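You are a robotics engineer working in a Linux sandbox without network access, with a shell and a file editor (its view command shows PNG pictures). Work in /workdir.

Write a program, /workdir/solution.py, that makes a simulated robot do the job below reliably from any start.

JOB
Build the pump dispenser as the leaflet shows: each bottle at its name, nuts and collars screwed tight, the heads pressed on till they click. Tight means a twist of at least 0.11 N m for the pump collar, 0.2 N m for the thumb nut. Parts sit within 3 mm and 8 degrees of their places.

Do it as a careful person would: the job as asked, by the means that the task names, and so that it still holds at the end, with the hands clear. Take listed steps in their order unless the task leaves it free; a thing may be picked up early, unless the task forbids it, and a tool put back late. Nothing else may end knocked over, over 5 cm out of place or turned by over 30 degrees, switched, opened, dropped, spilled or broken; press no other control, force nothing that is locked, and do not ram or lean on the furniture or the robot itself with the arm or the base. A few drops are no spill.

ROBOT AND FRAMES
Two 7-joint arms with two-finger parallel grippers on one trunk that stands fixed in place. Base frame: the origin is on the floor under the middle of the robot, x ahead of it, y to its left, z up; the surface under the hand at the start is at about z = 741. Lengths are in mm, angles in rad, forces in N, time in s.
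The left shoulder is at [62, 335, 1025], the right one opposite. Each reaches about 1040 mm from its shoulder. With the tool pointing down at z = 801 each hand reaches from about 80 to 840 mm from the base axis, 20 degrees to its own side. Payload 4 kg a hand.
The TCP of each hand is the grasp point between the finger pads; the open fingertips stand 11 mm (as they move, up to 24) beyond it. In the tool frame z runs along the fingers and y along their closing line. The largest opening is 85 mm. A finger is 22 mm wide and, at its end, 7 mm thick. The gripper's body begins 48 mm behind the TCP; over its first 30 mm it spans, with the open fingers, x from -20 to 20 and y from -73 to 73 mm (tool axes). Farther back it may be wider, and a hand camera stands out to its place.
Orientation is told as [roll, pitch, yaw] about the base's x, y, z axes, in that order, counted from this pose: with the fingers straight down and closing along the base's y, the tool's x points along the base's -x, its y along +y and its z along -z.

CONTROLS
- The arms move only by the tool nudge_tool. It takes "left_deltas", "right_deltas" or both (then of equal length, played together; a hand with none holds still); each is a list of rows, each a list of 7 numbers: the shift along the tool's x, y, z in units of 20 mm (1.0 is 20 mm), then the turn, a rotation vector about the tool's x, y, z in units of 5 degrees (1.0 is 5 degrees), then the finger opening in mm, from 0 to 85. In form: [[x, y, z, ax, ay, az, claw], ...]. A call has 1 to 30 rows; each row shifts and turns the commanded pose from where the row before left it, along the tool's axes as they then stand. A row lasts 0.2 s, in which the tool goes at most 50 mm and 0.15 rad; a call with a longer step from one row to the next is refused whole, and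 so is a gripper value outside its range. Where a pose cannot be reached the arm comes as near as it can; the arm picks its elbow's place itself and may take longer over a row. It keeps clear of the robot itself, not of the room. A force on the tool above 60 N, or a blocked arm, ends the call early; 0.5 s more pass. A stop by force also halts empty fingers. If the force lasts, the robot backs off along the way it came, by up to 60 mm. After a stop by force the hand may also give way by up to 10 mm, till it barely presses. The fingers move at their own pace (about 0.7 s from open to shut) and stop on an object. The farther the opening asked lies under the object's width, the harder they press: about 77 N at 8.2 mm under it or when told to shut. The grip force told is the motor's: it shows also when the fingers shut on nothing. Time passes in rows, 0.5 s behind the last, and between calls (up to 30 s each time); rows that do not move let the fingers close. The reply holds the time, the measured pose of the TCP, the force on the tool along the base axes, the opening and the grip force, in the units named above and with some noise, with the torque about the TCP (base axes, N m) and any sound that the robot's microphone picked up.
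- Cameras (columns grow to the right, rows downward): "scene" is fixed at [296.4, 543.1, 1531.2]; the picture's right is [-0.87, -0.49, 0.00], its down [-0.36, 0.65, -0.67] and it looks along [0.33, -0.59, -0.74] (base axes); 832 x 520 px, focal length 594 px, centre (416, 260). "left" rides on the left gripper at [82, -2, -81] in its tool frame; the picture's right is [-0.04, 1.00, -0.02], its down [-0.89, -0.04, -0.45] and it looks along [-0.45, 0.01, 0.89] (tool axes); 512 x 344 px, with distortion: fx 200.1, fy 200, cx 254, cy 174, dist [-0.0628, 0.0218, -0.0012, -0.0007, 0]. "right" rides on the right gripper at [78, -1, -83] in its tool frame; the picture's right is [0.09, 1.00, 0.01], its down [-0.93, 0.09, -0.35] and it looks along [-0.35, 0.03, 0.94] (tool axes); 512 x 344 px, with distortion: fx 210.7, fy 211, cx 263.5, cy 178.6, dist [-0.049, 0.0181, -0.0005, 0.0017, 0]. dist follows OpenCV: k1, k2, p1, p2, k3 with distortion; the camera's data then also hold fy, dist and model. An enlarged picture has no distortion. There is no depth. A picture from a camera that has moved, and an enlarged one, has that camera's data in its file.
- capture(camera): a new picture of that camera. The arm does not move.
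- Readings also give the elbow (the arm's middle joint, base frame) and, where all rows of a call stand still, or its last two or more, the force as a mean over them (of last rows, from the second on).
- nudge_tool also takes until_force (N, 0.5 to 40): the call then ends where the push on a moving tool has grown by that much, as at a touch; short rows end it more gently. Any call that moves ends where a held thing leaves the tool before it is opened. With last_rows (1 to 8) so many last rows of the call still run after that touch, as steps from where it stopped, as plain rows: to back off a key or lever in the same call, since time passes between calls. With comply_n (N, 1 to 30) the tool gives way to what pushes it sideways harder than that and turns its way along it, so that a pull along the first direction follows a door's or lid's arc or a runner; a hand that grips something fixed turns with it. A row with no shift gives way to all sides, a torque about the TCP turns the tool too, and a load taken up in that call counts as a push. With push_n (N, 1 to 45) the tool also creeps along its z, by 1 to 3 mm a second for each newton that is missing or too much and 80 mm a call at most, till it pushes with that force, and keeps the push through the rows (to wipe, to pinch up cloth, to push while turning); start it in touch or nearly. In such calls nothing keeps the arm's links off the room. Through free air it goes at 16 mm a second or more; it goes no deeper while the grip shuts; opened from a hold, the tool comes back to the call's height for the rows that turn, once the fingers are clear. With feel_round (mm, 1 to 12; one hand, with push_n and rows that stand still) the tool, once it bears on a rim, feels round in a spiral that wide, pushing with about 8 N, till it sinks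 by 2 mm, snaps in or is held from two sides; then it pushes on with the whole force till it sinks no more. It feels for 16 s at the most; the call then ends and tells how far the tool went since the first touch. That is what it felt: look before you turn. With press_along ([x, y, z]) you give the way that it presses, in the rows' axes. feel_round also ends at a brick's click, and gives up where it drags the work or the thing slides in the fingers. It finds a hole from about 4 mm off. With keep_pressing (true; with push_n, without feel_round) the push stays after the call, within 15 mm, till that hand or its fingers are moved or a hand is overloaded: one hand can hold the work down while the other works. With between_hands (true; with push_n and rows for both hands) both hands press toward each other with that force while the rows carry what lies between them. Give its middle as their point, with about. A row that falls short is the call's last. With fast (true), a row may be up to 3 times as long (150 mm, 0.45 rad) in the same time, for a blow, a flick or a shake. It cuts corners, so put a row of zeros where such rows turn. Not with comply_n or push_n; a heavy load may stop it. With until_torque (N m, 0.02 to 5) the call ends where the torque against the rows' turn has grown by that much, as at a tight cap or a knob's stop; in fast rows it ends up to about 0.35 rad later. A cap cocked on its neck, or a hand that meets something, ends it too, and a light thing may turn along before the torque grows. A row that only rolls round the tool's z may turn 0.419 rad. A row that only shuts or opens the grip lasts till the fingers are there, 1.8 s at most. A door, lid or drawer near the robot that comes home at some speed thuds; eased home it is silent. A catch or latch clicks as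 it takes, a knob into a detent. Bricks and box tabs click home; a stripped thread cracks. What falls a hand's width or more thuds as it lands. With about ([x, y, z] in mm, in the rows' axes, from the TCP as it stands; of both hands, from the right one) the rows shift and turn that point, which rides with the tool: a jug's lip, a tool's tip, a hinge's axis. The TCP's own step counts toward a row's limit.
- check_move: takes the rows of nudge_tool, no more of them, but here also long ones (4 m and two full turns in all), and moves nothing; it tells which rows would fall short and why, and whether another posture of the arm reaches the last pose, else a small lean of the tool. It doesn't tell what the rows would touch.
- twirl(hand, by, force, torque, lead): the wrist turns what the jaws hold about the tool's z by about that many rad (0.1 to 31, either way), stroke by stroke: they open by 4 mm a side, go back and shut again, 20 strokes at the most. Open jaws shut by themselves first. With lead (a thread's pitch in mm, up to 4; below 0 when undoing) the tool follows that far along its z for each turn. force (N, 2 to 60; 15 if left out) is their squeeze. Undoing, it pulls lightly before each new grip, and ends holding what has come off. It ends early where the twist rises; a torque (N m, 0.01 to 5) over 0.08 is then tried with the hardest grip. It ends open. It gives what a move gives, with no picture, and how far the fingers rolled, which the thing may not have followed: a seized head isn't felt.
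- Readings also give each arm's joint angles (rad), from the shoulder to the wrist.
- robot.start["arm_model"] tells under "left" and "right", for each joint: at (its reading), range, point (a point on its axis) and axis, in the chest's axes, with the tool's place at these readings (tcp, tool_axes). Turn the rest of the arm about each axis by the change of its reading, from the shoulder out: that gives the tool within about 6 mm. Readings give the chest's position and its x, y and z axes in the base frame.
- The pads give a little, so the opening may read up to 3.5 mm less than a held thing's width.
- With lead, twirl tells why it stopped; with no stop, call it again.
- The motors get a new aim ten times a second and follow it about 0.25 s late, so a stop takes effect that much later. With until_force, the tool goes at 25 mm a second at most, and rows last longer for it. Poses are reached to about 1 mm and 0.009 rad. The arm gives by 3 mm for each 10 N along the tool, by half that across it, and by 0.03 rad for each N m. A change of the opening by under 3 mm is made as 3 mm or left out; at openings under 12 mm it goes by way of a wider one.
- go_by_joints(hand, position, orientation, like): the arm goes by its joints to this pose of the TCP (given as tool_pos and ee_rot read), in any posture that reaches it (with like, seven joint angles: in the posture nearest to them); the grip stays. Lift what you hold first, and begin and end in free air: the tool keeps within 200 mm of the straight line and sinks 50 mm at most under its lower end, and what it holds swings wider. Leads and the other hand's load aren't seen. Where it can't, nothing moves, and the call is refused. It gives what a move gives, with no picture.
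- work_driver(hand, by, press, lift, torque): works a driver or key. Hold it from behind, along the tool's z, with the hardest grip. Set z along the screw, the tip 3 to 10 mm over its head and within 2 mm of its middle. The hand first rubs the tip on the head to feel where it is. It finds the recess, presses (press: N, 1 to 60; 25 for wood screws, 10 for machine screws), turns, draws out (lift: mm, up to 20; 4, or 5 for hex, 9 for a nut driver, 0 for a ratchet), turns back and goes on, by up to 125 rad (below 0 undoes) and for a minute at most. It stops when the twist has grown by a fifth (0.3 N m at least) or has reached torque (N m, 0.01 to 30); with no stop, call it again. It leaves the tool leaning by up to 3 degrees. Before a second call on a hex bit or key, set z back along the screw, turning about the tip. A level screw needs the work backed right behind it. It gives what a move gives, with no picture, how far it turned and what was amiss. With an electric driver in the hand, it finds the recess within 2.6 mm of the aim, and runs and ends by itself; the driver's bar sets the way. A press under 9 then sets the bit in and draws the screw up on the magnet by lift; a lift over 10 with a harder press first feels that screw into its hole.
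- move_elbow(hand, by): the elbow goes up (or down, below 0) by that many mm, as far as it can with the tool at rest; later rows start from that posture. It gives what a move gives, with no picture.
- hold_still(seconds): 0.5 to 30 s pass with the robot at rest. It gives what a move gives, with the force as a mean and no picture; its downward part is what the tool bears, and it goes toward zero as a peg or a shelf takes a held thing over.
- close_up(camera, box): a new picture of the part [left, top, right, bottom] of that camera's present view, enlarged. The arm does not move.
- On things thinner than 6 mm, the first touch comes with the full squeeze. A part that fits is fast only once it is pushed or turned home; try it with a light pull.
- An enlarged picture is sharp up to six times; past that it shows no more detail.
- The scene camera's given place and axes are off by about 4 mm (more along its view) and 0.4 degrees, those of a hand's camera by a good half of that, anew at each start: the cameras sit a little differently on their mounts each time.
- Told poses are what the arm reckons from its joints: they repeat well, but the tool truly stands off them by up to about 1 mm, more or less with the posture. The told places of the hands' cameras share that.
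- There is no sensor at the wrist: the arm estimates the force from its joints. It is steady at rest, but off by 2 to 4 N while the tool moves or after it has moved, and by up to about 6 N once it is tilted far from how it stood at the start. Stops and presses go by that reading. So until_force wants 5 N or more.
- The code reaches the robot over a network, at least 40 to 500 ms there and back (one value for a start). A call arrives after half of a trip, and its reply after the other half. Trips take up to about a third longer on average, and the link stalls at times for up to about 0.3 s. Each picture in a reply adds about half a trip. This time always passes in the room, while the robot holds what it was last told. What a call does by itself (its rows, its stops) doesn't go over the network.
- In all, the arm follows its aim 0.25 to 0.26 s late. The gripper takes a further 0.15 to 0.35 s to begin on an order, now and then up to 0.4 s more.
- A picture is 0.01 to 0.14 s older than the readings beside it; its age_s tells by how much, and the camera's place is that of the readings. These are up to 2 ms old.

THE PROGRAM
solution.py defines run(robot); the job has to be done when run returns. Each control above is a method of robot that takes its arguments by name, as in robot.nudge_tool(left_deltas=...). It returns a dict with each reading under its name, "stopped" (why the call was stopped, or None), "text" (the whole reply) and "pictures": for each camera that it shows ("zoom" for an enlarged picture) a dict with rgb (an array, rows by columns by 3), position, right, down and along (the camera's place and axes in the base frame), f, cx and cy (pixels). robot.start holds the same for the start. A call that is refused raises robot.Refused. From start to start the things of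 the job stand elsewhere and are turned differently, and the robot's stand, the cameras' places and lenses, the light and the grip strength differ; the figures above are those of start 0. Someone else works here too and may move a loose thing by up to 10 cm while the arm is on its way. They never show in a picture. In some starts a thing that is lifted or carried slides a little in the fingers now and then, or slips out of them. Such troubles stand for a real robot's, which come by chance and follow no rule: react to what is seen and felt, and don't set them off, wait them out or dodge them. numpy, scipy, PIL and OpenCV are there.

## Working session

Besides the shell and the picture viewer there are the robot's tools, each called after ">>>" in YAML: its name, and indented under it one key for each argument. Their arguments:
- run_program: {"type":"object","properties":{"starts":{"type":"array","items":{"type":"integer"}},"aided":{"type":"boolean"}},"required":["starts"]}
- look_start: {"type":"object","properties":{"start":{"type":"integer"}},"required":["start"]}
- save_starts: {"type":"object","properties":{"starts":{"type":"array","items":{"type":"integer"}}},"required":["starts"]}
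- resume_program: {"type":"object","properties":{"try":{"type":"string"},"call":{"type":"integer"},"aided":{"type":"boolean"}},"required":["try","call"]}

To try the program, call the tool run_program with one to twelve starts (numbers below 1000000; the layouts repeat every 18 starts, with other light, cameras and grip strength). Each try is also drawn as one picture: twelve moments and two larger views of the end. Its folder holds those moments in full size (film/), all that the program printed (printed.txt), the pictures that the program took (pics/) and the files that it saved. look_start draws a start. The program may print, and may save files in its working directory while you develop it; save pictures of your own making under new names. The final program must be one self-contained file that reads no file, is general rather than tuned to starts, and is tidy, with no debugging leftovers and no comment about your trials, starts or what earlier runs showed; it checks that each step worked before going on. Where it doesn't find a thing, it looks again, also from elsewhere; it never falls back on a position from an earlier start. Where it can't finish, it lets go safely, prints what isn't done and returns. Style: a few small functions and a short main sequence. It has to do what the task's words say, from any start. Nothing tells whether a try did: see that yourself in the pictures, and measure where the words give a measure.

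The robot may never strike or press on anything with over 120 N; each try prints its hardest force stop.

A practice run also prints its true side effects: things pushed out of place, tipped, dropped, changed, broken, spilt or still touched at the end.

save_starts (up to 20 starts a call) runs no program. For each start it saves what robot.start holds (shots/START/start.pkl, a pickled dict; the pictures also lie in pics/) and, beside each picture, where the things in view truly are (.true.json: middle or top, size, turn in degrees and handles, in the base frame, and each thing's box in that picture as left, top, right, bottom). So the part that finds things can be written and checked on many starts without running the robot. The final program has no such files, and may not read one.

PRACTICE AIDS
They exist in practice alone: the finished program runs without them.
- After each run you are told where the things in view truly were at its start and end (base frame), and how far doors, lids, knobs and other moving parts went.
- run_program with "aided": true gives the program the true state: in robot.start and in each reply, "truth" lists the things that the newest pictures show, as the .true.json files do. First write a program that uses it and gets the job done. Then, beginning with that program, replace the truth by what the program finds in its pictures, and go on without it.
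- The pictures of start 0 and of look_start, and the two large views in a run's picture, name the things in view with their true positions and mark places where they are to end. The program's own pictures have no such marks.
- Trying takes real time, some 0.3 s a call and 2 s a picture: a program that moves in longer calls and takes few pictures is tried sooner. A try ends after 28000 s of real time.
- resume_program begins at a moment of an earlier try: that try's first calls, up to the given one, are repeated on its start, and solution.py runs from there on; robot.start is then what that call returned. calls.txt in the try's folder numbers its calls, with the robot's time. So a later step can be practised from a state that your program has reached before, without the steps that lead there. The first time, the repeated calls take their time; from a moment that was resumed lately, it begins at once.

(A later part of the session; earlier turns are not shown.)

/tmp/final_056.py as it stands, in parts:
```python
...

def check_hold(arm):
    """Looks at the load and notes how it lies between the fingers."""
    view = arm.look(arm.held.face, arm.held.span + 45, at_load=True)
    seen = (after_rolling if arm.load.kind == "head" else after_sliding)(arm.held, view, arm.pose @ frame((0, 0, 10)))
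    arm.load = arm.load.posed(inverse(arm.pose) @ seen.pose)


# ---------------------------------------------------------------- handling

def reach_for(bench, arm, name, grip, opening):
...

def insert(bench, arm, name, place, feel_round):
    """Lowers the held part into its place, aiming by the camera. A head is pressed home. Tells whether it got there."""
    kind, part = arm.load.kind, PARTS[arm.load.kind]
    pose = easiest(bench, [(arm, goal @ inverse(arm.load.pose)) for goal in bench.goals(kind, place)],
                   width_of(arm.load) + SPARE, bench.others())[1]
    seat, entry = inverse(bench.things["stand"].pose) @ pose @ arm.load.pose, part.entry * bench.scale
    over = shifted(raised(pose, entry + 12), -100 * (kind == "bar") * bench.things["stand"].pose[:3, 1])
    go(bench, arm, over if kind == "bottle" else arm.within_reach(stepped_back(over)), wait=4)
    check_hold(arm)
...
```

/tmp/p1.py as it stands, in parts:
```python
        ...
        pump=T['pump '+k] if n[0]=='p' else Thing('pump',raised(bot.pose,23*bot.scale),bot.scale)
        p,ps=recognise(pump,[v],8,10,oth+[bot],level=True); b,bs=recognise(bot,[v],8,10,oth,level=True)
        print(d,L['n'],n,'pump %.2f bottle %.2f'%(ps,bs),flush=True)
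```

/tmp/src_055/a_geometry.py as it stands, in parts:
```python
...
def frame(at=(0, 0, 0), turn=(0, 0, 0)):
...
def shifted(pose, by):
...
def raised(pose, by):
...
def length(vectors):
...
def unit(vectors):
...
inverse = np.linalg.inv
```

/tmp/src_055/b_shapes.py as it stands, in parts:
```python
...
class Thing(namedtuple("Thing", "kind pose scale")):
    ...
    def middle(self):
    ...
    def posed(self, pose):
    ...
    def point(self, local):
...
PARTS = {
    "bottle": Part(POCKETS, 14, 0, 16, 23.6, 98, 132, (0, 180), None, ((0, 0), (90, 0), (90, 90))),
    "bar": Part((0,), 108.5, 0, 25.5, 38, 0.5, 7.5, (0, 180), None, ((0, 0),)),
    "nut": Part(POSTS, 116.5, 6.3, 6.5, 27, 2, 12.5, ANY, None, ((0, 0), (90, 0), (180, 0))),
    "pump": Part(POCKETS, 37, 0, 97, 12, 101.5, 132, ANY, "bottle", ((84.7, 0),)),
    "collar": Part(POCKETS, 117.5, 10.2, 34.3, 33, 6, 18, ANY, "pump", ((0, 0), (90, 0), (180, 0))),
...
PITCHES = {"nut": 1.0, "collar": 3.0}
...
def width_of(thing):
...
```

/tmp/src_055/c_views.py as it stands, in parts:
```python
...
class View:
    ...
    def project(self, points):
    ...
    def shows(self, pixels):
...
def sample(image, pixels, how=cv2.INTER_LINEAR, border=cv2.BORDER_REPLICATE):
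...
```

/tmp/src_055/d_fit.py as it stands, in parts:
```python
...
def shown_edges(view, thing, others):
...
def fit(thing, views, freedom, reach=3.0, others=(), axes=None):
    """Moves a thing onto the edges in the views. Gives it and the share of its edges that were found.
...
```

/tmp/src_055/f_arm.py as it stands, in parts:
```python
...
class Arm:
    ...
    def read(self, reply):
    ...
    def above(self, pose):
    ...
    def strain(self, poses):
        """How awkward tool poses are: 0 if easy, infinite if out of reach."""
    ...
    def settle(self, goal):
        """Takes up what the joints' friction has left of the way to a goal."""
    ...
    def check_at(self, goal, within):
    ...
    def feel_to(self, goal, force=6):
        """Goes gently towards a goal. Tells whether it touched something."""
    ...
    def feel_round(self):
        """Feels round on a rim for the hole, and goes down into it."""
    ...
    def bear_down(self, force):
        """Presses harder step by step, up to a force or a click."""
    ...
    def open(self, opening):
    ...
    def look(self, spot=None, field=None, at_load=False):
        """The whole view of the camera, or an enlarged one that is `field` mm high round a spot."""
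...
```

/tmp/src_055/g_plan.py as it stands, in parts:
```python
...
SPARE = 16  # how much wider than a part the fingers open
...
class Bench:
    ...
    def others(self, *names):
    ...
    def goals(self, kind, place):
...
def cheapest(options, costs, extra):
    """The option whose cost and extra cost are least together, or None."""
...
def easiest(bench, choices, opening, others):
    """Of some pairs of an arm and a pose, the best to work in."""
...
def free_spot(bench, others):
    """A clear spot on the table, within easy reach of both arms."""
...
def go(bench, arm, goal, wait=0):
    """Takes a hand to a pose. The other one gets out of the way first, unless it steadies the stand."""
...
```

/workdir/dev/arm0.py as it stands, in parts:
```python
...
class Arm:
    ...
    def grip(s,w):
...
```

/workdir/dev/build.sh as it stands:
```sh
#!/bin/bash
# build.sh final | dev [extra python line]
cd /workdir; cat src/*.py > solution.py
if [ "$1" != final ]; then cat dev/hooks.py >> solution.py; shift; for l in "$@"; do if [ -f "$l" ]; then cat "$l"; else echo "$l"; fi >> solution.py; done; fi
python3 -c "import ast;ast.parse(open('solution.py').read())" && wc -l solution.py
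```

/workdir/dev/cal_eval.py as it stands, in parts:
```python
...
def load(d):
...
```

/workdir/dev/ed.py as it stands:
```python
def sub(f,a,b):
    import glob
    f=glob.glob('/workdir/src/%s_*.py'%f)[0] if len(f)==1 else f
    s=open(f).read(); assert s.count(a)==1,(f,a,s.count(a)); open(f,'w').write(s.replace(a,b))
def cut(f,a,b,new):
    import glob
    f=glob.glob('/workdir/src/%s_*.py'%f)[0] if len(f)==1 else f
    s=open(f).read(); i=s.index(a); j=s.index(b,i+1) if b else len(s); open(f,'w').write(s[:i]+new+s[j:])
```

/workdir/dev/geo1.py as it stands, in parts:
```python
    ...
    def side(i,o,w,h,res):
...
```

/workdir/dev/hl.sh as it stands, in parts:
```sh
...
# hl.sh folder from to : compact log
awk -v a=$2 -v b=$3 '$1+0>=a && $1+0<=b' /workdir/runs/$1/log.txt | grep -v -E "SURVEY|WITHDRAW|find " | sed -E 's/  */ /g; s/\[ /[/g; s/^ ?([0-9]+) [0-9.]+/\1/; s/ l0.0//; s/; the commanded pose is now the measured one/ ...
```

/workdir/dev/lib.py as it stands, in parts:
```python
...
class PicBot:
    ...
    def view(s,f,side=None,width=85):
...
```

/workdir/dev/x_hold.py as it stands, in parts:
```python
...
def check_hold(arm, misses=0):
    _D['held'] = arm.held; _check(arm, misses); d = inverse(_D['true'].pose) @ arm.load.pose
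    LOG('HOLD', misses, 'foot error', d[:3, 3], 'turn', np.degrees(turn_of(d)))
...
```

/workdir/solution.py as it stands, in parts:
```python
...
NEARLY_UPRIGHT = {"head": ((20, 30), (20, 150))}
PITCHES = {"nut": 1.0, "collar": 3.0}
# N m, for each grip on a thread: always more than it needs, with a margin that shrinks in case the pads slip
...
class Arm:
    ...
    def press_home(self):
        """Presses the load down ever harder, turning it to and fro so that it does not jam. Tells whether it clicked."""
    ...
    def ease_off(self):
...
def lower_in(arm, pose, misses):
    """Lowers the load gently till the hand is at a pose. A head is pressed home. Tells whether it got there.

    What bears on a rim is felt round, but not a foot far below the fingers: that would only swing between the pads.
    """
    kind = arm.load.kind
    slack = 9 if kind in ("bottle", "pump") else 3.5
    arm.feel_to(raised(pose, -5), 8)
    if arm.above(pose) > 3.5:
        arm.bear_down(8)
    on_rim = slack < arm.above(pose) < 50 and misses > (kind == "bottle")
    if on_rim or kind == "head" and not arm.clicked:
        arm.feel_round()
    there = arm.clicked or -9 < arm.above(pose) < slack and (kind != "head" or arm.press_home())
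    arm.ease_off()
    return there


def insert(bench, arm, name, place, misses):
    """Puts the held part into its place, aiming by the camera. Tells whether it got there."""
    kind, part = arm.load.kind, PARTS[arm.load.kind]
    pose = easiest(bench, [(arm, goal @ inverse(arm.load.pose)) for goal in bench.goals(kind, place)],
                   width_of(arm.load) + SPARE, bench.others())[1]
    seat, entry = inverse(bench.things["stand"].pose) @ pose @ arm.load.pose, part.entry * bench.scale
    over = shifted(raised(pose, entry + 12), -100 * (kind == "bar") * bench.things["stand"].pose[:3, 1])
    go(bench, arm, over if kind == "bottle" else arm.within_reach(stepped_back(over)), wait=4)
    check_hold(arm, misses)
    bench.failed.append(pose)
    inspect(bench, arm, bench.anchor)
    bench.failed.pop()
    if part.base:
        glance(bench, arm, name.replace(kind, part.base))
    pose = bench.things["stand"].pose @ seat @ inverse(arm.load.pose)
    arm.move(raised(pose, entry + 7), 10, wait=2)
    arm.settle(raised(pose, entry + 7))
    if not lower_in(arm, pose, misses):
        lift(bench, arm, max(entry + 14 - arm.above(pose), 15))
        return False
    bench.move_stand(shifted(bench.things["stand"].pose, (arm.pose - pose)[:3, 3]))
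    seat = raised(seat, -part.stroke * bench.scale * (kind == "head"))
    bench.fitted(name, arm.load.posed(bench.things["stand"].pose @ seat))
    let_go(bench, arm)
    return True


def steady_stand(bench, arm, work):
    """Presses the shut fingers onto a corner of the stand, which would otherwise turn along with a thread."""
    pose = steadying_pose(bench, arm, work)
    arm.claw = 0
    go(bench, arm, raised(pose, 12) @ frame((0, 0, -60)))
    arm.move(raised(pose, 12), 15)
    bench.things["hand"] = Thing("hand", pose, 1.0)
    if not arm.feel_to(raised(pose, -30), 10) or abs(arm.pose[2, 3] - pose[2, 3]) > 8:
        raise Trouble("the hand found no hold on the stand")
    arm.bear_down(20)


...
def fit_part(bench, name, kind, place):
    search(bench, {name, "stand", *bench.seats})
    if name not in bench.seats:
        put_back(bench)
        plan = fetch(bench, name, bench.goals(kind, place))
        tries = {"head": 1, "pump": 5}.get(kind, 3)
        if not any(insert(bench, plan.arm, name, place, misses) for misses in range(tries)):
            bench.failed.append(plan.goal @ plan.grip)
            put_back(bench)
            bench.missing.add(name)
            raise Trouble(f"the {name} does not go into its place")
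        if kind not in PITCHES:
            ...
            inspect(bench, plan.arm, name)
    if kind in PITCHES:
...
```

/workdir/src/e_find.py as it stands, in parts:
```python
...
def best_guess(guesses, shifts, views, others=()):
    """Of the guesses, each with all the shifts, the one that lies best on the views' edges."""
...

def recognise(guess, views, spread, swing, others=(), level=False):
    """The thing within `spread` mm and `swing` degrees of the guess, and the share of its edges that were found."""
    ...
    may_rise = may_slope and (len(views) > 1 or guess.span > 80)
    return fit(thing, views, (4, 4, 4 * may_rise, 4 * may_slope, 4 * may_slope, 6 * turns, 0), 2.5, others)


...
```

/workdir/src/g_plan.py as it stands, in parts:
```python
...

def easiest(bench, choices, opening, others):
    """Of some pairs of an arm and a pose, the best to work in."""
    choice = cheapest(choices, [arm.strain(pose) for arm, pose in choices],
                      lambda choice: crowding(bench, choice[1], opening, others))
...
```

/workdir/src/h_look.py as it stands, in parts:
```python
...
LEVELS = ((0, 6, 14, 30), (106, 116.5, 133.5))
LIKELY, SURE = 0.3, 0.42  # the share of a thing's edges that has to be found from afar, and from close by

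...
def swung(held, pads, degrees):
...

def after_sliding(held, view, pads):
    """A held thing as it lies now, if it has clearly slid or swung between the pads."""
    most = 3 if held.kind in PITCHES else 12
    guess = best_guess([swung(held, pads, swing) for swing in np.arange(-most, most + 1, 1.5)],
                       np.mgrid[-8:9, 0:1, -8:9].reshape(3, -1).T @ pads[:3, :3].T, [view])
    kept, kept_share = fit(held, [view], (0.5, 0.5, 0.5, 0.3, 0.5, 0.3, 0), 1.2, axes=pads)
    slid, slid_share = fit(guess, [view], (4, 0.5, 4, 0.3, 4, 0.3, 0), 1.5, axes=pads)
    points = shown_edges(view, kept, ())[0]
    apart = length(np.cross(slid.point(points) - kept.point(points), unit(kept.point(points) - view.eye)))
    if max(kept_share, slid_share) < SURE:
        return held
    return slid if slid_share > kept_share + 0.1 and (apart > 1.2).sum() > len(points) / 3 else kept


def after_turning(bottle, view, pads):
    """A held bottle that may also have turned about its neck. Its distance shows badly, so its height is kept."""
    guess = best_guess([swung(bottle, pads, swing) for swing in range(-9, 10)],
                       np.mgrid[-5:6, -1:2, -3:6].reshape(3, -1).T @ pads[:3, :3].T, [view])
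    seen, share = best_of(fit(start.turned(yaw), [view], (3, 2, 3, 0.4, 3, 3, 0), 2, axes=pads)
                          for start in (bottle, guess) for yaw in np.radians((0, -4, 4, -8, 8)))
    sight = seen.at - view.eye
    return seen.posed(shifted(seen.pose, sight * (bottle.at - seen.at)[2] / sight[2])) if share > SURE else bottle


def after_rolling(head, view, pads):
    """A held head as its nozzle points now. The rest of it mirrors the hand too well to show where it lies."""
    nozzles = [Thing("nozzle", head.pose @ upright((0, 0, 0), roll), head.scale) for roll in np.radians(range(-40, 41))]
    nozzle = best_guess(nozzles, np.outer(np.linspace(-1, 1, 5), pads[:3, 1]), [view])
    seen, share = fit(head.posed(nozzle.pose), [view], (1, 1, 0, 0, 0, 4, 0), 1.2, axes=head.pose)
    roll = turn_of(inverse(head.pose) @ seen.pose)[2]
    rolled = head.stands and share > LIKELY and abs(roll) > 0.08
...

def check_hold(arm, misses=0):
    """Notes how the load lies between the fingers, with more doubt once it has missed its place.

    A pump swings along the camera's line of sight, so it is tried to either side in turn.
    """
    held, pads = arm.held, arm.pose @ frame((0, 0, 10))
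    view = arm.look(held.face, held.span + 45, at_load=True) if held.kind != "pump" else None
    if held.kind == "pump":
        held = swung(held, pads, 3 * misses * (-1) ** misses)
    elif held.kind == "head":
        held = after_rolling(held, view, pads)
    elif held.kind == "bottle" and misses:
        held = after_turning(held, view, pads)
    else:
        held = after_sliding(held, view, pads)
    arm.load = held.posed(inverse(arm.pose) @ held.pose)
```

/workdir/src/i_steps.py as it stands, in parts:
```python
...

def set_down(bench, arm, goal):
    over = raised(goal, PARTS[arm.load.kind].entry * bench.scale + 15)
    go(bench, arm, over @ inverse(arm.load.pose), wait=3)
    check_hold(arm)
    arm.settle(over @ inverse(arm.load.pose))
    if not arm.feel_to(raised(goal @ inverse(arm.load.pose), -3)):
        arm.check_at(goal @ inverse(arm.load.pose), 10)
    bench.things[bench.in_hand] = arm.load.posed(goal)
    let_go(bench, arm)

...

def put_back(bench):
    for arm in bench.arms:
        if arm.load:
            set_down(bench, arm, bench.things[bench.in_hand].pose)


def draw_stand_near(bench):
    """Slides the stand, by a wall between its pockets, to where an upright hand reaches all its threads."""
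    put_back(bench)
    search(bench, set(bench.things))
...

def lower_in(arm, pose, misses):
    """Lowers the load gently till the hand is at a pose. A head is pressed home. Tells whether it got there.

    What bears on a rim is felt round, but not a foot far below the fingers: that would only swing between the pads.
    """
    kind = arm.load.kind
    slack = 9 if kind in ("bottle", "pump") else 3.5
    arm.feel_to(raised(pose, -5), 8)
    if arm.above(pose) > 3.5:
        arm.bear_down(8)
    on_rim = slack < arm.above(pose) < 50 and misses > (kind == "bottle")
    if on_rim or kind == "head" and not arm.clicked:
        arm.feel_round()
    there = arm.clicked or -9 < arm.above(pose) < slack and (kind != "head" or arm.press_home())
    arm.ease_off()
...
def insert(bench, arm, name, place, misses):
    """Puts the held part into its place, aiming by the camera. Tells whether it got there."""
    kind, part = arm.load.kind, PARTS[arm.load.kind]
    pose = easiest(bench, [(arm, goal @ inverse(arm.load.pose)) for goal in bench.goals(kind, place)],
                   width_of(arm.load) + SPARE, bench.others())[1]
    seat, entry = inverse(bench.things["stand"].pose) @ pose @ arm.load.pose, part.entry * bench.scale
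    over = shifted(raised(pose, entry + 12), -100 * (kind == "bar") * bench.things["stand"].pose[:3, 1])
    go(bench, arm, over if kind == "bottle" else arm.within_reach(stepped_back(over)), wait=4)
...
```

```bash
cd /workdir && cat > /tmp/e4.py <<'EOF'
exec(open('dev/ed.py').read())
sub('e','def recognise(guess, views','''def is_mouth(thing, view):
    """Whether what looks like an upright pump is only a bottle's open mouth, which is black inside."""
    pixels = view.project(thing.point(np.outer(range(98, 124), (0, 0, 1))))
    black = view.shows(pixels) & (length(sample(view.tone, pixels)) < 7)
    return thing.kind == "pump" and thing.stands and black.sum() > 3


def recognise(guess, views''')
sub('e','''    return fit(thing, views, (4, 4, 4 * may_rise, 4 * may_slope, 4 * may_slope, 6 * turns, 0), 2.5, others)
''','''    thing, share = fit(thing, views, (4, 4, 4 * may_rise, 4 * may_slope, 4 * may_slope, 6 * turns, 0), 2.5, others)
    return thing, 0.0 if views and is_mouth(thing, views[0]) else share
''')
cut('h','def after_sliding(held','def after_rolling','''def after_sliding(held, view, pads):
    """A held thing as it lies now, if it has clearly slid or swung between the pads."""
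    most = 3 if held.kind in PITCHES else 12
    guess = best_guess([swung(held, pads, swing) for swing in np.arange(-most, most + 1, 1.5)],
                       np.mgrid[-8:9, 0:1, -8:9].reshape(3, -1).T @ pads[:3, :3].T, [view])
    kept, kept_share = fit(held, [view], PLAY, 1.2, axes=pads)
    slid, slid_share = fit(guess, [view], (4, 0.5, 4, 0.3, 4, 0.3, 0), 1.5, axes=pads)
    points = shown_edges(view, kept, ())[0]
    apart = length(np.cross(slid.point(points) - kept.point(points), unit(kept.point(points) - view.eye)))
    if max(kept_share, slid_share) < SURE:
        return held
    return slid if slid_share > kept_share + 0.1 and (apart > 1.2).sum() > len(points) / 3 else kept


def after_turning(bottle, view, pads):
    """A held bottle, which can also turn about its neck, as it hangs now. Its height shows badly and is kept."""
    def support(pair):
        return (pair[1] - SURE) * len(shown_edges(view, pair[0], ())[0])

    guess = best_guess([swung(bottle, pads, swing) for swing in range(-9, 10)],
                       np.mgrid[-5:6, -1:2, -3:6].reshape(3, -1).T @ pads[:3, :3].T, [view])
    kept = fit(bottle, [view], PLAY, 1.2, axes=pads)
    turned = max((fit(start.turned(yaw), [view], (3, 2, 3, 0.4, 3, 3, 0), 2, axes=pads)
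                  for start in (bottle, guess) for yaw in np.radians((0, -4, 4, -8, 8))), key=support)
    seen, share = turned if support(turned) > support(kept) + 18 else kept
    sight = seen.at - view.eye
    return seen.posed(shifted(seen.pose, sight * (bottle.at - seen.at)[2] / sight[2])) if share > SURE else bottle


''')
sub('h','''LIKELY, SURE =''','''PLAY = (0.5, 0.5, 0.5, 0.3, 0.5, 0.3, 0)  # how far off a thing can be in the fingers without having slid
LIKELY, SURE =''')
cut('h','def check_hold(arm',None,'''def check_hold(arm, misses=0):
    """Looks at the load and notes how it lies between the fingers.

    A pump swings along the line of sight. So, each time it has missed its place, it is tried farther to the other side.
    """
    held, pads = arm.held, arm.pose @ frame((0, 0, 10))
    if held.kind == "pump":
        held = swung(held, pads, 3 * misses * (-1) ** misses)
    else:
        judge = {"head": after_rolling, "bottle": after_turning}.get(held.kind, after_sliding)
        held = judge(held, arm.look(held.face, held.span + 45, at_load=True), pads)
    arm.load = held.posed(inverse(arm.pose) @ held.pose)


''')
sub('g','''def easiest(bench, choices, opening, others):
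    """Of some pairs of an arm and a pose, the best to work in."""
    choice = cheapest(choices, [arm.strain(pose) for arm, pose in choices],''','''def easiest(bench, choices, opening, others, rise=0):
    """Of some pairs of an arm and a pose, the best to work in, coming from `rise` above it."""
    choice = cheapest(choices, [arm.strain(pose) + 9 * np.isinf(arm.strain(raised(pose, rise))) for arm, pose in choices],''')
cut('i','def set_down(bench','    bench.things[bench.in_hand] = arm.load.posed(goal)','''def set_down(bench, arm, goal):
    rise = PARTS[arm.load.kind].entry * bench.scale + 15
    go(bench, arm, raised(goal, rise) @ inverse(arm.load.pose), wait=3)
    check_hold(arm)
    pose = goal @ inverse(arm.load.pose)
    arm.settle(raised(pose, rise))
    touched = arm.feel_to(raised(pose, -3))
    arm.check_at(pose, 50 if touched and not arm.held.stands else 15)
''')
cut('i','def put_back(bench','\n\ndef draw_stand_near','''def put_back(bench):
    """Sets a load down where it was taken. Should that fail, a free spot is next."""
    for arm in bench.arms:
        if arm.load:
            thing, spot = bench.things[bench.in_hand], free_spot(bench, bench.others())
            bench.things[bench.in_hand] = thing.posed(shifted(thing.pose, spot - (*thing.middle[:2], thing.bottom)))
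            set_down(bench, arm, thing.pose)
''')
cut('i','def lower_in(arm','    there = arm.clicked','''def lower_in(arm, pose, misses):
    """Lowers the load gently till the hand is at a pose, and presses a head home. Tells whether it got there.

    After a miss it feels round on the rim, but not with a tall part, which would only swing between the pads.
    """
    kind = arm.load.kind
    tall = kind in ("bottle", "pump")
    arm.feel_to(raised(pose, -5), 8)
    if arm.above(pose) > 3.5:
        arm.bear_down(8)
    if misses and not tall and arm.above(pose) > 3.5 or kind == "head" and not arm.clicked:
        arm.feel_round()
''')
sub('i','arm.above(pose) < slack and','arm.above(pose) < (9 if tall else 3.5) and')
sub('i','''    kind, part = arm.load.kind, PARTS[arm.load.kind]
    pose = easiest(bench, [(arm, goal @ inverse(arm.load.pose)) for goal in bench.goals(kind, place)],
                   width_of(arm.load) + SPARE, bench.others())[1]
    seat, entry = inverse(bench.things["stand"].pose) @ pose @ arm.load.pose, part.entry * bench.scale
''','''    kind, part = arm.load.kind, PARTS[arm.load.kind]
    pose = easiest(bench, [(arm, goal @ inverse(arm.load.pose)) for goal in bench.goals(kind, place)],
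                   width_of(arm.load) + SPARE, bench.others(), part.entry + 15)[1]
    seat, entry = inverse(bench.things["stand"].pose) @ pose @ arm.load.pose, part.entry * bench.scale
''')
EOF
python3 /tmp/e4.py; awk 'length>122' src/*.py
python3 - <<'EOF'
s=open('/tmp/p1.py').read()
s=s.replace("; b,bs=recognise(bot,[v],8,10,oth,level=True)","").replace("'pump %.2f bottle %.2f'%(ps,bs)","'%.2f'%ps")
open('/tmp/p2.py','w').write(s)
EOF
(python3 /tmp/p2.py 040_start50 043_start57 059_start1022 042_start54 053_start1020 053_start1015 053_start1016 053_start1017 > /tmp/p1a.txt & python3 /tmp/p2.py 054_start1001 039_start33 053_start1013 053_start1014 053_start1018 053_start1019 053_start1021 > /tmp/p1b.txt; wait); cat /tmp/p1?.txt | awk '{print $3, ($5>0.42)}' | sort | uniq -c; cat /tmp/p1?.txt | awk '$3=="pump" && $5<.42 || $3=="bottle" && $5>0'; sed -n '/def at_rest/,/^$/p' src/b_shapes.py
```

```text
     52 bottle 0
      2 pump 0
     90 pump 1
059_start1022 345 pump 2 0.16
059_start1022 449 pump 3 0.00
def at_rest(thing, rest, spot, yaw=0.0):
    """The thing as it lies with a lean and a spin, its middle over a spot and its top towards `yaw`."""
    lean, spin = np.radians(rest)
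    thing = thing.posed(upright((0, 0, 0), yaw) @ frame(turn=(0, lean, 0)) @ upright((0, 0, 0), spin))
    return thing.posed(shifted(thing.pose, spot - np.r_[thing.middle[:2], thing.bottom]))
```

```bash
cd /workdir && cat > /tmp/e5.py <<'EOF'
exec(open('dev/ed.py').read())
cut('h','def check_hold(arm',None,'''def check_hold(arm):
    """Looks at the load and notes how it lies between the fingers. A pump does not show that."""
    if arm.load.kind != "pump":
        judge = {"head": after_rolling, "bottle": after_turning}.get(arm.load.kind, after_sliding)
        seen = judge(arm.held, arm.look(arm.held.face, arm.held.span + 45, at_load=True), arm.pose @ PADS)
        arm.load = seen.posed(inverse(arm.pose) @ seen.pose)


''')
sub('h','PLAY = (0.5','PADS = frame((0, 0, 10))\nPLAY = (0.5')
cut('i','def lower_in(arm','    arm.ease_off()\n    return there','''def lower_in(arm, pose, feel_round):
    """Lowers the load gently till the hand is at a pose, and presses a head home. Tells whether it got there."""
    kind = arm.load.kind
    slack = 9 if kind in ("bottle", "pump") else 3.5
    arm.feel_to(raised(pose, -5), 8)
    if arm.above(pose) > 3.5:
        arm.bear_down(8)
    if feel_round and (arm.above(pose) > slack or kind == "head" and not arm.clicked):
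        arm.feel_round()
    there = arm.clicked or -9 < arm.above(pose) < slack and (kind != "head" or arm.press_home())
''')
sub('i','def insert(bench, arm, name, place, misses):','def insert(bench, arm, name, place, feel_round):')
sub('i','check_hold(arm, misses)','check_hold(arm)')
sub('i','lower_in(arm, pose, misses)','lower_in(arm, pose, feel_round)')
sub('i','def steady_stand(bench','''def put_in(bench, arm, name, place):
    """Tries a few times with one grip. A pump that has missed has swung in the fingers: it is leant to either side."""
    for misses, feel_round in enumerate(TRIES.get(arm.load.kind, (False, True, True))):
        if arm.load.kind == "pump":
            arm.load = swung(arm.load, PADS, 3 * misses * (-1) ** misses)
        if insert(bench, arm, name, place, feel_round):
            return True
    return False


def steady_stand(bench''')
sub('i','''        tries = {"head": 1, "pump": 5}.get(kind, 3)
        if not any(insert(bench, plan.arm, name, place, misses) for misses in range(tries)):''','''        if not put_in(bench, plan.arm, name, place):''')
sub('b','PITCHES = {','''# for each try with one grip, whether to feel round on a rim; that makes tall parts swing between the pads
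TRIES = {"bottle": (False, False, True), "pump": (False,) * 5, "head": (True,)}
PITCHES = {''')
EOF
python3 /tmp/e5.py; awk 'length>122' src/*.py
sed -i 's/def check_hold(arm, misses=0):/def check_hold(arm):/; s/_check(arm, misses)/_check(arm)/; s/LOG(.HOLD., misses,/LOG("HOLD",/; s/if name in _done or name == .bar 1.: return/if name in _done or name[:4] not in ("bott", "pump"): return/' dev/x_hold.py
dev/build.sh dev dev/x_hold.py; python3 -m pyflakes solution.py 2>&1 | head
```

```text
2036 solution.py
python3.13: No module named pyflakes
```

>>> run_program:
  starts: [1013,1022,1014,1015]
  aided: true

```text
start 1013: the program ran to its end; ended at 708 s after 370 calls; force stops 0; side effects: none; picture: runs/060_start1013/film.png
truly, at the start (base frame, mm): dispenser stand middle [696.0, -121.0, 797.0], turned -106.0 degrees; shampoo refill bottle middle [808.0, 138.0, 793.0], turned 110.0 degrees; dip tube pump middle [764.0, -330.0, 807.0], turned 112.0 degrees; conditioner refill bottle middle [899.0, 200.0, 793.0], turned -146.0 degrees; dip tube pump middle [746.0, -375.0, 807.0], turned -159.0 degrees; body wash refill bottle middle [837.0, 42.0, 793.0], turned 79.0 degrees; dip tube pump middle [729.0, -421.0, 807.0], turned 154.0 degrees; locking bar middle [543.0, 102.0, 748.0], turned -95.0 degrees; pump collar middle [658.0, -298.0, 743.0], turned -99.0 degrees; pump head middle [519.0, -222.0, 740.0], turned -66.0 degrees; pump collar middle [519.0, -398.0, 743.0], turned -81.0 degrees; pump head middle [564.0, -276.0, 740.0], turned -93.0 degrees; pump collar middle [678.0, 124.0, 743.0], turned -112.0 degrees; pump head middle [631.0, -441.0, 740.0], turned 53.0 degrees; thumb nut middle [655.0, -393.0, 739.0], turned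 -88.0 degrees; thumb nut middle [685.0, 248.0, 739.0], turned -94.0 degrees
truly, at the end (base frame, mm): dispenser stand middle [654.0, -89.0, 797.0], turned -85.0 degrees; shampoo refill bottle middle [648.0, -29.0, 807.0], turned 96.0 degrees; dip tube pump middle [647.0, -29.0, 832.0], turned 141.0 degrees; conditioner refill bottle middle [653.0, -88.0, 807.0], turned -85.0 degrees; dip tube pump middle [653.0, -88.0, 832.0], turned -110.0 degrees; body wash refill bottle middle [659.0, -149.0, 807.0], turned 95.0 degrees; dip tube pump middle [659.0, -148.0, 832.0], turned -171.0 degrees; locking bar middle [654.0, -89.0, 847.0], turned -85.0 degrees; pump collar middle [658.0, -298.0, 743.0], turned -99.0 degrees; pump head middle [519.0, -222.0, 740.0], turned -66.0 degrees; pump collar middle [519.0, -398.0, 743.0], turned -81.0 degrees; pump head middle [564.0, -276.0, 740.0], turned -93.0 degrees; pump collar middle [678.0, 124.0, 743.0], turned -112.0 degrees; thumb nut middle [685.0, 248.0, 739.0], turned -94.0 degrees; pump rack middle [746.0, -375.0, 788.0], turned -111.0 degrees
Trouble: the right hand does not get to where it should
Trouble: the pump 2 is not where it was

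start 1022: the program ran to its end; ended at 764 s after 382 calls; force stops 0; side effects: none; picture: runs/060_start1022/film.png
truly, at the start (base frame, mm): dispenser stand middle [738.0, -151.0, 793.0], turned -102.0 degrees; shampoo refill bottle middle [788.0, 33.0, 788.0], turned -79.0 degrees; dip tube pump middle [780.0, -434.0, 802.0], turned -149.0 degrees; conditioner refill bottle middle [834.0, 139.0, 788.0], turned -91.0 degrees; dip tube pump middle [749.0, -467.0, 802.0], turned -121.0 degrees; body wash refill bottle middle [709.0, 240.0, 788.0], turned -112.0 degrees; dip tube pump middle [718.0, -499.0, 802.0], turned -35.0 degrees; locking bar middle [557.0, 123.0, 748.0], turned -96.0 degrees; pump collar middle [696.0, 170.0, 742.0], turned -123.0 degrees; pump head middle [609.0, -162.0, 740.0], turned -101.0 degrees; pump collar middle [630.0, -373.0, 742.0], turned -95.0 degrees; pump head middle [598.0, -215.0, 740.0], turned -100.0 degrees; pump collar middle [665.0, -463.0, 742.0], turned -84.0 degrees; pump head middle [683.0, -341.0, 740.0], turned -81.0 degrees; thumb nut middle [703.0, 90.0, 739.0], turned -112.0 degrees; thumb nut middle [613.0, -466.0, 739.0], turned -101.0 degrees
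truly, at the end (base frame, mm): dispenser stand middle [650.0, -102.0, 793.0], turned -78.0 degrees; shampoo refill bottle middle [639.0, -47.0, 802.0], turned -78.0 degrees; dip tube pump middle [638.0, -47.0, 825.0], turned -107.0 degrees; conditioner refill bottle middle [650.0, -102.0, 802.0], turned -78.0 degrees; dip tube pump middle [650.0, -101.0, 825.0], turned -165.0 degrees; body wash refill bottle middle [662.0, -157.0, 802.0], turned -78.0 degrees; dip tube pump middle [662.0, -157.0, 825.0], turned -3.0 degrees; locking bar middle [651.0, -102.0, 839.0], turned -78.0 degrees; pump collar middle [696.0, 170.0, 742.0], turned -123.0 degrees; pump head middle [598.0, -215.0, 740.0], turned -100.0 degrees; pump head middle [683.0, -341.0, 740.0], turned -81.0 degrees; thumb nut middle [703.0, 90.0, 739.0], turned -112.0 degrees; pump rack middle [749.0, -466.0, 784.0], turned -134.0 degrees
Trouble: the pump 2 is not where it was

start 1014: the program ran to its end; ended at 533 s after 278 calls; force stops 0; side effects: none; picture: runs/060_start1014/film.png
truly, at the start (base frame, mm): dispenser stand middle [722.0, -103.0, 801.0], turned -110.0 degrees; shampoo refill bottle middle [749.0, 102.0, 796.0], turned -75.0 degrees; dip tube pump middle [790.0, -297.0, 812.0], turned 160.0 degrees; conditioner refill bottle middle [786.0, 256.0, 796.0], turned 88.0 degrees; dip tube pump middle [773.0, -345.0, 812.0], turned 175.0 degrees; body wash refill bottle middle [862.0, 273.0, 796.0], turned 93.0 degrees; dip tube pump middle [757.0, -394.0, 812.0], turned 152.0 degrees; locking bar middle [607.0, 153.0, 748.0], turned 88.0 degrees; pump collar middle [691.0, 108.0, 743.0], turned -91.0 degrees; pump head middle [527.0, -233.0, 741.0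], turned -98.0 degrees; pump collar middle [712.0, -293.0, 743.0], turned -113.0 degrees; pump head middle [586.0, -309.0, 741.0], turned -79.0 degrees; pump collar middle [647.0, -458.0, 743.0], turned -127.0 degrees; pump head middle [726.0, 271.0, 741.0], turned 51.0 degrees; thumb nut middle [572.0, -166.0, 740.0], turned -89.0 degrees; thumb nut middle [500.0, -408.0, 740.0], turned -108.0 degrees
truly, at the end (base frame, mm): dispenser stand middle [661.0, -71.0, 801.0], turned -86.0 degrees; shampoo refill bottle middle [655.0, -8.0, 811.0], turned -86.0 degrees; dip tube pump middle [654.0, -8.0, 838.0], turned -160.0 degrees; conditioner refill bottle middle [660.0, -71.0, 811.0], turned 94.0 degrees; dip tube pump middle [724.0, -74.0, 747.0], turned -74.0 degrees; body wash refill bottle middle [665.0, -136.0, 811.0], turned 94.0 degrees; dip tube pump middle [757.0, -394.0, 812.0], turned 152.0 degrees; locking bar middle [660.0, -71.0, 854.0], turned 94.0 degrees; pump collar middle [691.0, 108.0, 743.0], turned -91.0 degrees; pump head middle [527.0, -233.0, 741.0], turned -98.0 degrees; pump collar middle [712.0, -293.0, 743.0], turned -113.0 degrees; pump head middle [586.0, -309.0, 741.0], turned -79.0 degrees; pump collar middle [647.0, -458.0, 743.0], turned -127.0 degrees; pump head middle [726.0, 271.0, 741.0], turned 51.0 degrees; thumb nut middle [572.0, -166.0, 740.0], turned -89.0 degrees; thumb nut middle [500.0, -408.0, 740.0], turned -108.0 degrees
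Trouble: the pump 2 is not where it was
Trouble: no hand can get at the pump 2
Trouble: no hand can get at the pump 2
Trouble: no hand can get at the pump 2
Trouble: no hand can get at the pump 2
Trouble: no hand can get at the pump 2
Trouble: no hand can get at the pump 2
Trouble: no hand can get at the pump 2
cut: too many troubles

start 1015: the program ran to its end; ended at 1689 s after 616 calls; force stops 0; side effects: none; picture: runs/060_start1015/film.png
truly, at the start (base frame, mm): dispenser stand middle [698.0, -95.0, 797.0], turned -98.0 degrees; shampoo refill bottle middle [735.0, 98.0, 793.0], turned -101.0 degrees; dip tube pump middle [776.0, -328.0, 807.0], turned 115.0 degrees; conditioner refill bottle middle [809.0, 151.0, 793.0], turned 105.0 degrees; dip tube pump middle [761.0, -372.0, 807.0], turned 65.0 degrees; body wash refill bottle middle [688.0, 220.0, 793.0], turned 64.0 degrees; dip tube pump middle [746.0, -415.0, 807.0], turned -109.0 degrees; locking bar middle [546.0, 137.0, 748.0], turned 65.0 degrees; pump collar middle [605.0, -195.0, 745.0], turned -105.0 degrees; pump head middle [515.0, -237.0, 743.0], turned -99.0 degrees; pump collar middle [744.0, 155.0, 745.0], turned -102.0 degrees; pump head middle [648.0, -321.0, 743.0], turned 122.0 degrees; pump collar middle [567.0, -415.0, 745.0], turned -105.0 degrees; pump head middle [661.0, -414.0, 743.0], turned 78.0 degrees; thumb nut middle [648.0, 123.0, 742.0], turned -116.0 degrees; thumb nut middle [547.0, -353.0, 742.0], turned -121.0 degrees
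truly, at the end (base frame, mm): dispenser stand middle [636.0, -84.0, 797.0], turned -81.0 degrees; shampoo refill bottle middle [627.0, -28.0, 806.0], turned -81.0 degrees; dip tube pump middle [627.0, -28.0, 830.0], turned 133.0 degrees; conditioner refill bottle middle [636.0, -83.0, 806.0], turned 99.0 degrees; dip tube pump middle [662.0, -82.0, 814.0], turned 68.0 degrees; body wash refill bottle middle [645.0, -141.0, 806.0], turned 99.0 degrees; dip tube pump middle [746.0, -415.0, 807.0], turned -109.0 degrees; locking bar middle [637.0, -84.0, 844.0], turned 99.0 degrees; pump collar middle [597.0, -196.0, 745.0], turned -102.0 degrees; pump head middle [515.0, -237.0, 743.0], turned -99.0 degrees; pump collar middle [744.0, 155.0, 745.0], turned -102.0 degrees; pump head middle [648.0, -321.0, 743.0], turned 122.0 degrees; pump collar middle [567.0, -415.0, 745.0], turned -105.0 degrees; pump head middle [661.0, -414.0, 743.0], turned 78.0 degrees; thumb nut middle [648.0, 123.0, 742.0], turned -116.0 degrees; thumb nut middle [547.0, -353.0, 742.0], turned -121.0 degrees
Trouble: the pump 2 is not where it was
Trouble: not to be seen: pump 2
Trouble: not to be seen: pump 2
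Trouble: not to be seen: pump 2
Trouble: not to be seen: pump 2
Trouble: not to be seen: pump 2
Trouble: not to be seen: pump 2
Trouble: not to be seen: pump 2
cut: too many troubles
```

```bash
cd /workdir; for s in 1013 1022 1014 1015; do echo == $s; grep -E "CORRUPT|HOLD|feel |round|Trouble|GAVE|SET_|nudges|TRUTH| ! nud" runs/060_start$s/log.txt | sed -E 's/  */ /g; s/^ ?([0-9]+) [0-9.]+/\1/' | grep -vE "feel False off \[.* -?0\.[0-9]? ?\]" | cut -c1-130 | uniq -f1; done
```

```text
== 1013
65 CORRUPT bottle 1 yaw 6.9 swing 0.9 [-1.7 -0. -1.1]
67 HOLD foot error [0.8 0.8 0.7] turn [ 1.7 -0.3 -1. ]
72 feel True off [-0. -0.8 6.5] push 1.2
86 CORRUPT bottle 2 yaw 8.8 swing 0.2 [-2. 0. 0.4]
88 HOLD foot error [-0.2 -0.4 -1.3] turn [-0.5 -0.1 8.8]
91 feel True off [ 0.3 -0.2 19.3] push 0.6
96 nudges [+4 z887.2 F7] [+4 z887.2 F10] [-3 z887.3 F7]
98 HOLD foot error [ 2.4 -3.6 -1.3] turn [-2.1 -1.3 -0.3]
101 feel True off [ 1.1 0.9 15.9] push 1.3
111 nudges [+4 z885.1 F6] [+4 z876.9 F-0] [+4 z872.8 F2] [+4 z871.8 F6] [+4 z871.8 F10] [-3 z871.8 F7]
119 CORRUPT bottle 3 yaw -4.7 swing 2.4 [-0.6 -0. 1. ]
121 HOLD foot error [ 0.4 -2.2 -1. ] turn [-1.1 0. 1.6]
126 feel True off [ 0.5 -0.3 4. ] push 2.3
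143 HOLD foot error [ 1. -0.4 0.6] turn [ 0. -0.2 0.1]
148 feel True off [0.4 0.4 5.9] push -2.7
162 CORRUPT pump 1 yaw 0.0 swing -3.1 [ 3.2 -0. 3.2]
163 HOLD foot error [-0.7 -2.5 -2.2] turn [-3. 0.8 -0. ]
167 feel False off [0.4 0.2 2.3] push 2.3
179 CORRUPT pump 2 yaw 0.0 swing 13.0 [-1.3 0. -1.5]
180 HOLD foot error [-12.5 21.8 4.6] turn [11.3 6.5 -0. ]
184 feel True off [ 0.5 0. 85. ] push 2.6
189 nudges [+4 z975.9 F6] [+4 z975.8 F11] [-3 z975.8 F7]
190 HOLD foot error [-9.5 16.6 3.3] turn [ 8.7 5. -0. ]
196 feel True off [ 0.2 0.6 86.1] push 0.3
201 nudges [+4 z977.0 F5] [+4 z976.7 F10] [-3 z976.7 F7]
202 HOLD foot error [-15.4 26.9 6.1] turn [13.9 8. -0. ]
208 feel True off [-0.3 -0.2 82.2] push 1.2
213 nudges [+4 z973.0 F6] [+4 z972.6 F10] [-3 z972.6 F6]
214 HOLD foot error [-6.5 11.4 2.5] turn [ 6.1 3.5 -0. ]
218 feel True off [ 0.5 -0.3 86.1] push 0.2
223 nudges [+4 z976.9 F6] [+4 z976.7 F11] [-3 z976.7 F8]
224 HOLD foot error [-18.3 32. 7.9] turn [16.5 9.4 -0. ]
228 feel True off [-0.2 0.3 77.9] push 0.9
233 nudges [+4 z968.7 F6] [+4 z968.2 F9] [-3 z968.3 F6]
233 SET_DOWN right
234 ! nudge_tool None ['right hand out of reach, approached as far as the arm can: row 19 (row 19: joint 6 at its end (1 is at the
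234 PRINT Trouble: the right hand does not get to where it should
234 SET_DOWN right
235 HOLD foot error [-18.3 32. 7.9] turn [16.5 9.4 -0. ]
241 TRUTH dip tube pump [491.0, -59.0, 740.0] yaw -108.0 tilt 85
241 PRINT Trouble: the pump 2 is not where it was
291 feel False off [ 0.3 -0.7 -1. ] push -0.1
297 SET_DOWN right
298 HOLD foot error [ 0. -0. 0.] turn [-0. -0. -0.]
301 feel False off [0.3 0.9 1.5] push 4.5
308 feel False off [ 0.2 0.1 -1. ] push 3.6
315 HOLD foot error [ 0. -0. 0.] turn [ 0. -0. -0.]
321 feel True off [-0.2 -0. 4.9] push 3.8
334 CORRUPT pump 3 yaw 0.0 swing -3.6 [-2.5 0. -3.6]
335 HOLD foot error [ 0. 10.5 3.4] turn [ 3.6 -0. -0. ]
340 feel True off [ 1.4 -0.2 105.6] push 1.7
345 nudges [+4 z996.1 F5] [+4 z996.0 F10] [-3 z996.0 F7]
346 HOLD foot error [ 0. 16.5 4.1] turn [ 6.6 -0. -0. ]
352 feel True off [-0.1 -1.1 88.8] push 2.7
358 nudges [+4 z978.4 F7] [+4 z978.4 F12] [-3 z978.4 F8] [-3 z978.4 F4]
359 HOLD foot error [0. 4.4 3.1] turn [ 0.6 -0. -0. ]
363 feel True off [0.9 0.2 7.7] push 1.5
== 1022
52 SET_DOWN right
54 HOLD foot error [-0. 0. -0.] turn [-0. 0. 0.]
56 feel True off [ 0.7 -0.3 3.4] push 1.2
83 CORRUPT bottle 1 yaw -5.3 swing -0.3 [ 0.4 0. -1.5]
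85 HOLD foot error [-0.3 0.5 1.5] turn [-0.2 0.4 -0.9]
90 feel True off [ 0.4 -0.3 6.5] push 1.0
104 CORRUPT bottle 2 yaw -3.7 swing 0.5 [ 0.7 -0. -0.7]
106 HOLD foot error [ 0.6 -0.6 0.9] turn [-0.1 -0.2 -3.6]
109 feel True off [ 0.4 -0.4 18.8] push 1.9
114 nudges [+4 z876.9 F6] [+4 z876.8 F11] [-3 z876.8 F7]
116 HOLD foot error [ 1.1 -1. 0.9] turn [-0.1 -0.4 -3.4]
121 feel True off [ 0.5 -0.2 18.7] push 1.2
126 nudges [+4 z876.8 F5] [+4 z876.7 F10] [-3 z876.7 F6]
128 HOLD foot error [ 1.4 -0.6 0.9] turn [-0.1 -0.7 -3.3]
131 feel True off [ 0.8 0.2 18.7] push 1.3
134 nudges [+4 z876.7 F5] [+4 z876.7 F10]
134 round ['the left tool went since the first touch: [-0.6, 3.6, -11.9]']
134 ! nudge_tool stopped in row 2 (left hand): it sank and bears again, or is held from two sides; the commanded pose is now the m
149 CORRUPT bottle 3 yaw -4.2 swing 2.7 [-2. -0. 0.4]
153 HOLD foot error [ 3.4 3.9 -0.6] turn [ 2.4 -2.5 0.4]
158 feel False off [0.3 0.2 4. ] push 5.5
173 HOLD foot error [-0.2 0.2 -1.7] turn [ 0.1 0.3 -0.2]
176 feel True off [ 0.6 -0.1 6.5] push 2.6
189 CORRUPT pump 1 yaw 0.0 swing 4.0 [ 1.5 -0. -1.6]
190 HOLD foot error [4.5 7.7 2.4] turn [ 3.5 -2. -0. ]
196 feel True off [ 0.7 0.3 97.9] push 1.9
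201 nudges [+4 z979.7 F7] [+4 z979.7 F11] [-3 z979.7 F8]
202 HOLD foot error [1.6 2.7 1.9] turn [ 0.9 -0.5 -0. ]
207 feel True off [-0.1 -0. 6. ] push 1.9
221 CORRUPT pump 2 yaw 0.0 swing -13.0 [-2.9 -0. -1.8]
222 HOLD foot error [ -7.2 -27.3 4. ] turn [-12.6 3.3 -0. ]
228 feel True off [ 3.6 -0.3 19.7] push 0.5
235 nudges [+4 z900.8 F4] [+4 z900.6 F8] [+4 z900.5 F13] [-3 z900.5 F9] [-3 z900.6 F5]
236 HOLD foot error [ -8.7 -32.7 5.6] turn [-15.5 4.1 -0. ]
242 feel True off [ 2.9 0.6 18.9] push 1.5
247 nudges [+4 z899.9 F6] [+4 z899.7 F9] [-3 z899.8 F7]
248 HOLD foot error [ -5.8 -21.8 2.7] turn [-9.7 2.6 -0. ]
254 feel True off [ 4.4 0.5 19.9] push 2.1
259 nudges [+4 z901.3 F5] [+4 z901.2 F9] [-3 z901.2 F7]
260 HOLD foot error [-10.1 -38. 7.4] turn [-18.4 4.8 -0.1]
265 feel True off [ 2. -0.4 14.6] push 2.0
269 nudges [+4 z895.5 F6] [+4 z894.5 F8] [-3 z894.5 F4]
269 ! nudge_tool None ['heard: thud']
272 TRUTH dip tube pump [730.0, -104.0, 745.0] yaw -102.0 tilt 94
272 PRINT Trouble: the pump 2 is not where it was
330 SET_DOWN right
332 HOLD foot error [ 0. 0. -0.] turn [0. 0. 0.]
335 feel True off [-0.3 -0.4 4.8] push 4.0
341 feel False off [-0.6 0. -1. ] push -1.5
349 HOLD foot error [-0. 0. 0.] turn [-0. -0. 0.]
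353 feel True off [0.6 1.2 6.3] push -2.3
368 CORRUPT pump 3 yaw 0.0 swing 3.4 [-2.3 0. -0.3]
369 HOLD foot error [ 3.6 -2.1 0.2] turn [-1.7 -2.9 -0. ]
375 feel False off [1.4 0.5 4.4] push 6.7
== 1014
66 CORRUPT bottle 1 yaw 6.6 swing 0.4 [-0.7 0. -1.6]
68 HOLD foot error [ 0.6 -0.4 1.5] turn [ 0.1 -0.1 -0.1]
73 feel True off [ 0.6 -0.4 6.9] push 2.7
87 CORRUPT bottle 2 yaw -10.0 swing 0.8 [-0.8 0. 1.7]
89 HOLD foot error [-0.1 -0.7 -1.8] turn [0. 0. 0.1]
92 feel False off [ 0.2 -0.5 3. ] push 4.2
104 CORRUPT bottle 3 yaw 6.5 swing -2.1 [-0.4 -0. 1.6]
106 HOLD foot error [-0.3 1.3 -1.8] turn [0.5 0.4 0. ]
110 feel False off [ 0.2 -0.5 3.5] push 4.6
128 HOLD foot error [0.8 1.1 0.1] turn [ 0. -0.2 0.3]
133 feel True off [0.9 0.1 6.3] push 2.3
146 CORRUPT pump 1 yaw 0.0 swing 3.4 [ 3.1 0. -0.6]
147 HOLD foot error [7.3 7.3 1.8] turn [ 2.4 -2.4 -0. ]
153 feel True off [ -0.9 0.9 109.7] push 0.5
158 nudges [+4 z1009.8 F5] [+4 z1009.7 F9] [-3 z1009.7 F6]
159 HOLD foot error [2.7 2.7 1.3] turn [ 0.3 -0.3 -0. ]
165 feel False off [1.5 0. 4.6] push 6.0
179 CORRUPT pump 2 yaw 0.0 swing -13.0 [-3.6 0. 0.5]
180 HOLD foot error [15.8 27.3 1.3] turn [11.2 -6.5 0. ]
185 feel True off [ 0.5 1.5 32. ] push 0.5
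190 nudges [+4 z934.0 F4] [+4 z933.0 F9] [-3 z933.1 F6]
191 HOLD foot error [19.1 32.9 3.1] turn [13.8 -8. 0. ]
197 feel True off [ 3.4 -0.2 16.2] push 1.8
202 nudges [+4 z917.7 F6] [+4 z917.5 F9] [-3 z917.5 F7]
203 HOLD foot error [12.6 21.7 -0. ] turn [ 8.7 -5. 0. ]
209 feel True off [ 0.1 0.3 31. ] push -0.8
218 nudges [+4 z932.9 F3] [+4 z927.0 F3] [+4 z924.5 F3] [+4 z921.6 F5] [+4 z919.5 F7] [+4 z918.9 F11] [-3 z919.0 F8]
219 HOLD foot error [22.2 38.4 5.1] turn [16.4 -9.5 0.1]
220 TRUTH dip tube pump [659.0, -71.0, 962.0] yaw 156.0 tilt 30
225 feel True off [ 1.7 0. 11. ] push 0.3
230 nudges [+4 z910.3 F1] [+4 z909.3 F5] [+4 z908.7 F10] [-3 z908.7 F6]
230 ! nudge_tool None ['heard: thud']
233 TRUTH dip tube pump [724.0, -74.0, 747.0] yaw -74.0 tilt 94
233 PRINT Trouble: the pump 2 is not where it was
278 PRINT Trouble: no hand can get at the pump 2
== 1015
65 CORRUPT bottle 1 yaw -4.7 swing -1.4 [ 0.5 -0. -0. ]
67 HOLD foot error [-0.4 0. 0.1] turn [ 0. 0.2 -0.6]
72 feel False off [ 0.5 -0.5 4.9] push 6.5
86 CORRUPT bottle 2 yaw -5.2 swing 1.6 [-1.1 0. -0.8]
88 HOLD foot error [0.7 1. 0.6] turn [ 0.1 -0.2 0.8]
93 feel True off [ 0.2 -0.2 5.4] push 3.4
107 CORRUPT bottle 3 yaw -7.8 swing -2.5 [-0.5 -0. 0.9]
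109 HOLD foot error [-0.3 0.2 -1.2] turn [-0.1 0.4 -1.1]
114 feel False off [ 0.2 -0.3 3.6] push 4.9
131 HOLD foot error [-0.3 -0.9 0.8] turn [-0.1 0.4 0. ]
136 feel True off [0.1 0.8 5.9] push 1.2
150 CORRUPT pump 1 yaw 0.0 swing -4.7 [-0.4 0. 1.4]
151 HOLD foot error [-4.7 -8.1 -1.2] turn [-4. 2.4 -0. ]
155 feel True off [ 1.5 0.2 96.1] push 1.7
160 nudges [+4 z988.0 F5] [+4 z987.9 F10] [-3 z987.9 F7]
161 HOLD foot error [ -7.7 -13.3 -0.7] turn [-6.6 3.9 -0. ]
167 feel True off [-0.1 0.5 79.4] push 1.6
172 nudges [+4 z971.0 F6] [+4 z970.9 F10] [-3 z970.8 F6]
173 HOLD foot error [-1.7 -2.8 -1.5] turn [-1.4 0.8 -0. ]
179 feel False off [1. 0.1 2.8] push 4.1
193 CORRUPT pump 2 yaw 0.0 swing -13.0 [-2.3 -0. 1.1]
194 HOLD foot error [-24. -13.9 1.2] turn [-6.5 11.2 -0. ]
200 feel True off [ 0.1 0.3 17.6] push 1.4
205 nudges [+4 z908.9 F5] [+4 z908.8 F10] [-3 z908.8 F7]
206 HOLD foot error [-29. -16.8 2.7] turn [-8. 13.8 -0. ]
212 feel True off [ 0.5 -0.4 17. ] push 1.9
217 nudges [+4 z907.9 F5] [+4 z907.7 F10] [-3 z904.6 F1]
218 HOLD foot error [-18.8 -10.9 -0. ] turn [-5. 8.7 0. ]
222 feel True off [ 0.2 0.1 78. ] push 1.0
227 nudges [+4 z969.6 F5] [+4 z969.5 F10] [-3 z969.6 F6]
228 HOLD foot error [-34. -19.7 4.6] turn [-9.5 16.4 0. ]
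234 feel True off [ 3.6 0.3 11.8] push 0.8
245 nudges [+4 z901.7 F3] [+4 z894.6 F-1] [+4 z894.5 F3] [+4 z894.0 F8] [+4 z894.2 F13] [-3 z894.2 F9] [-3 z894.3 F6]
245 TRUTH dip tube pump [662.0, -82.0, 814.0] yaw 68.0 tilt 0
245 PRINT Trouble: the pump 2 is not where it was
310 PRINT Trouble: not to be seen: pump 2
```

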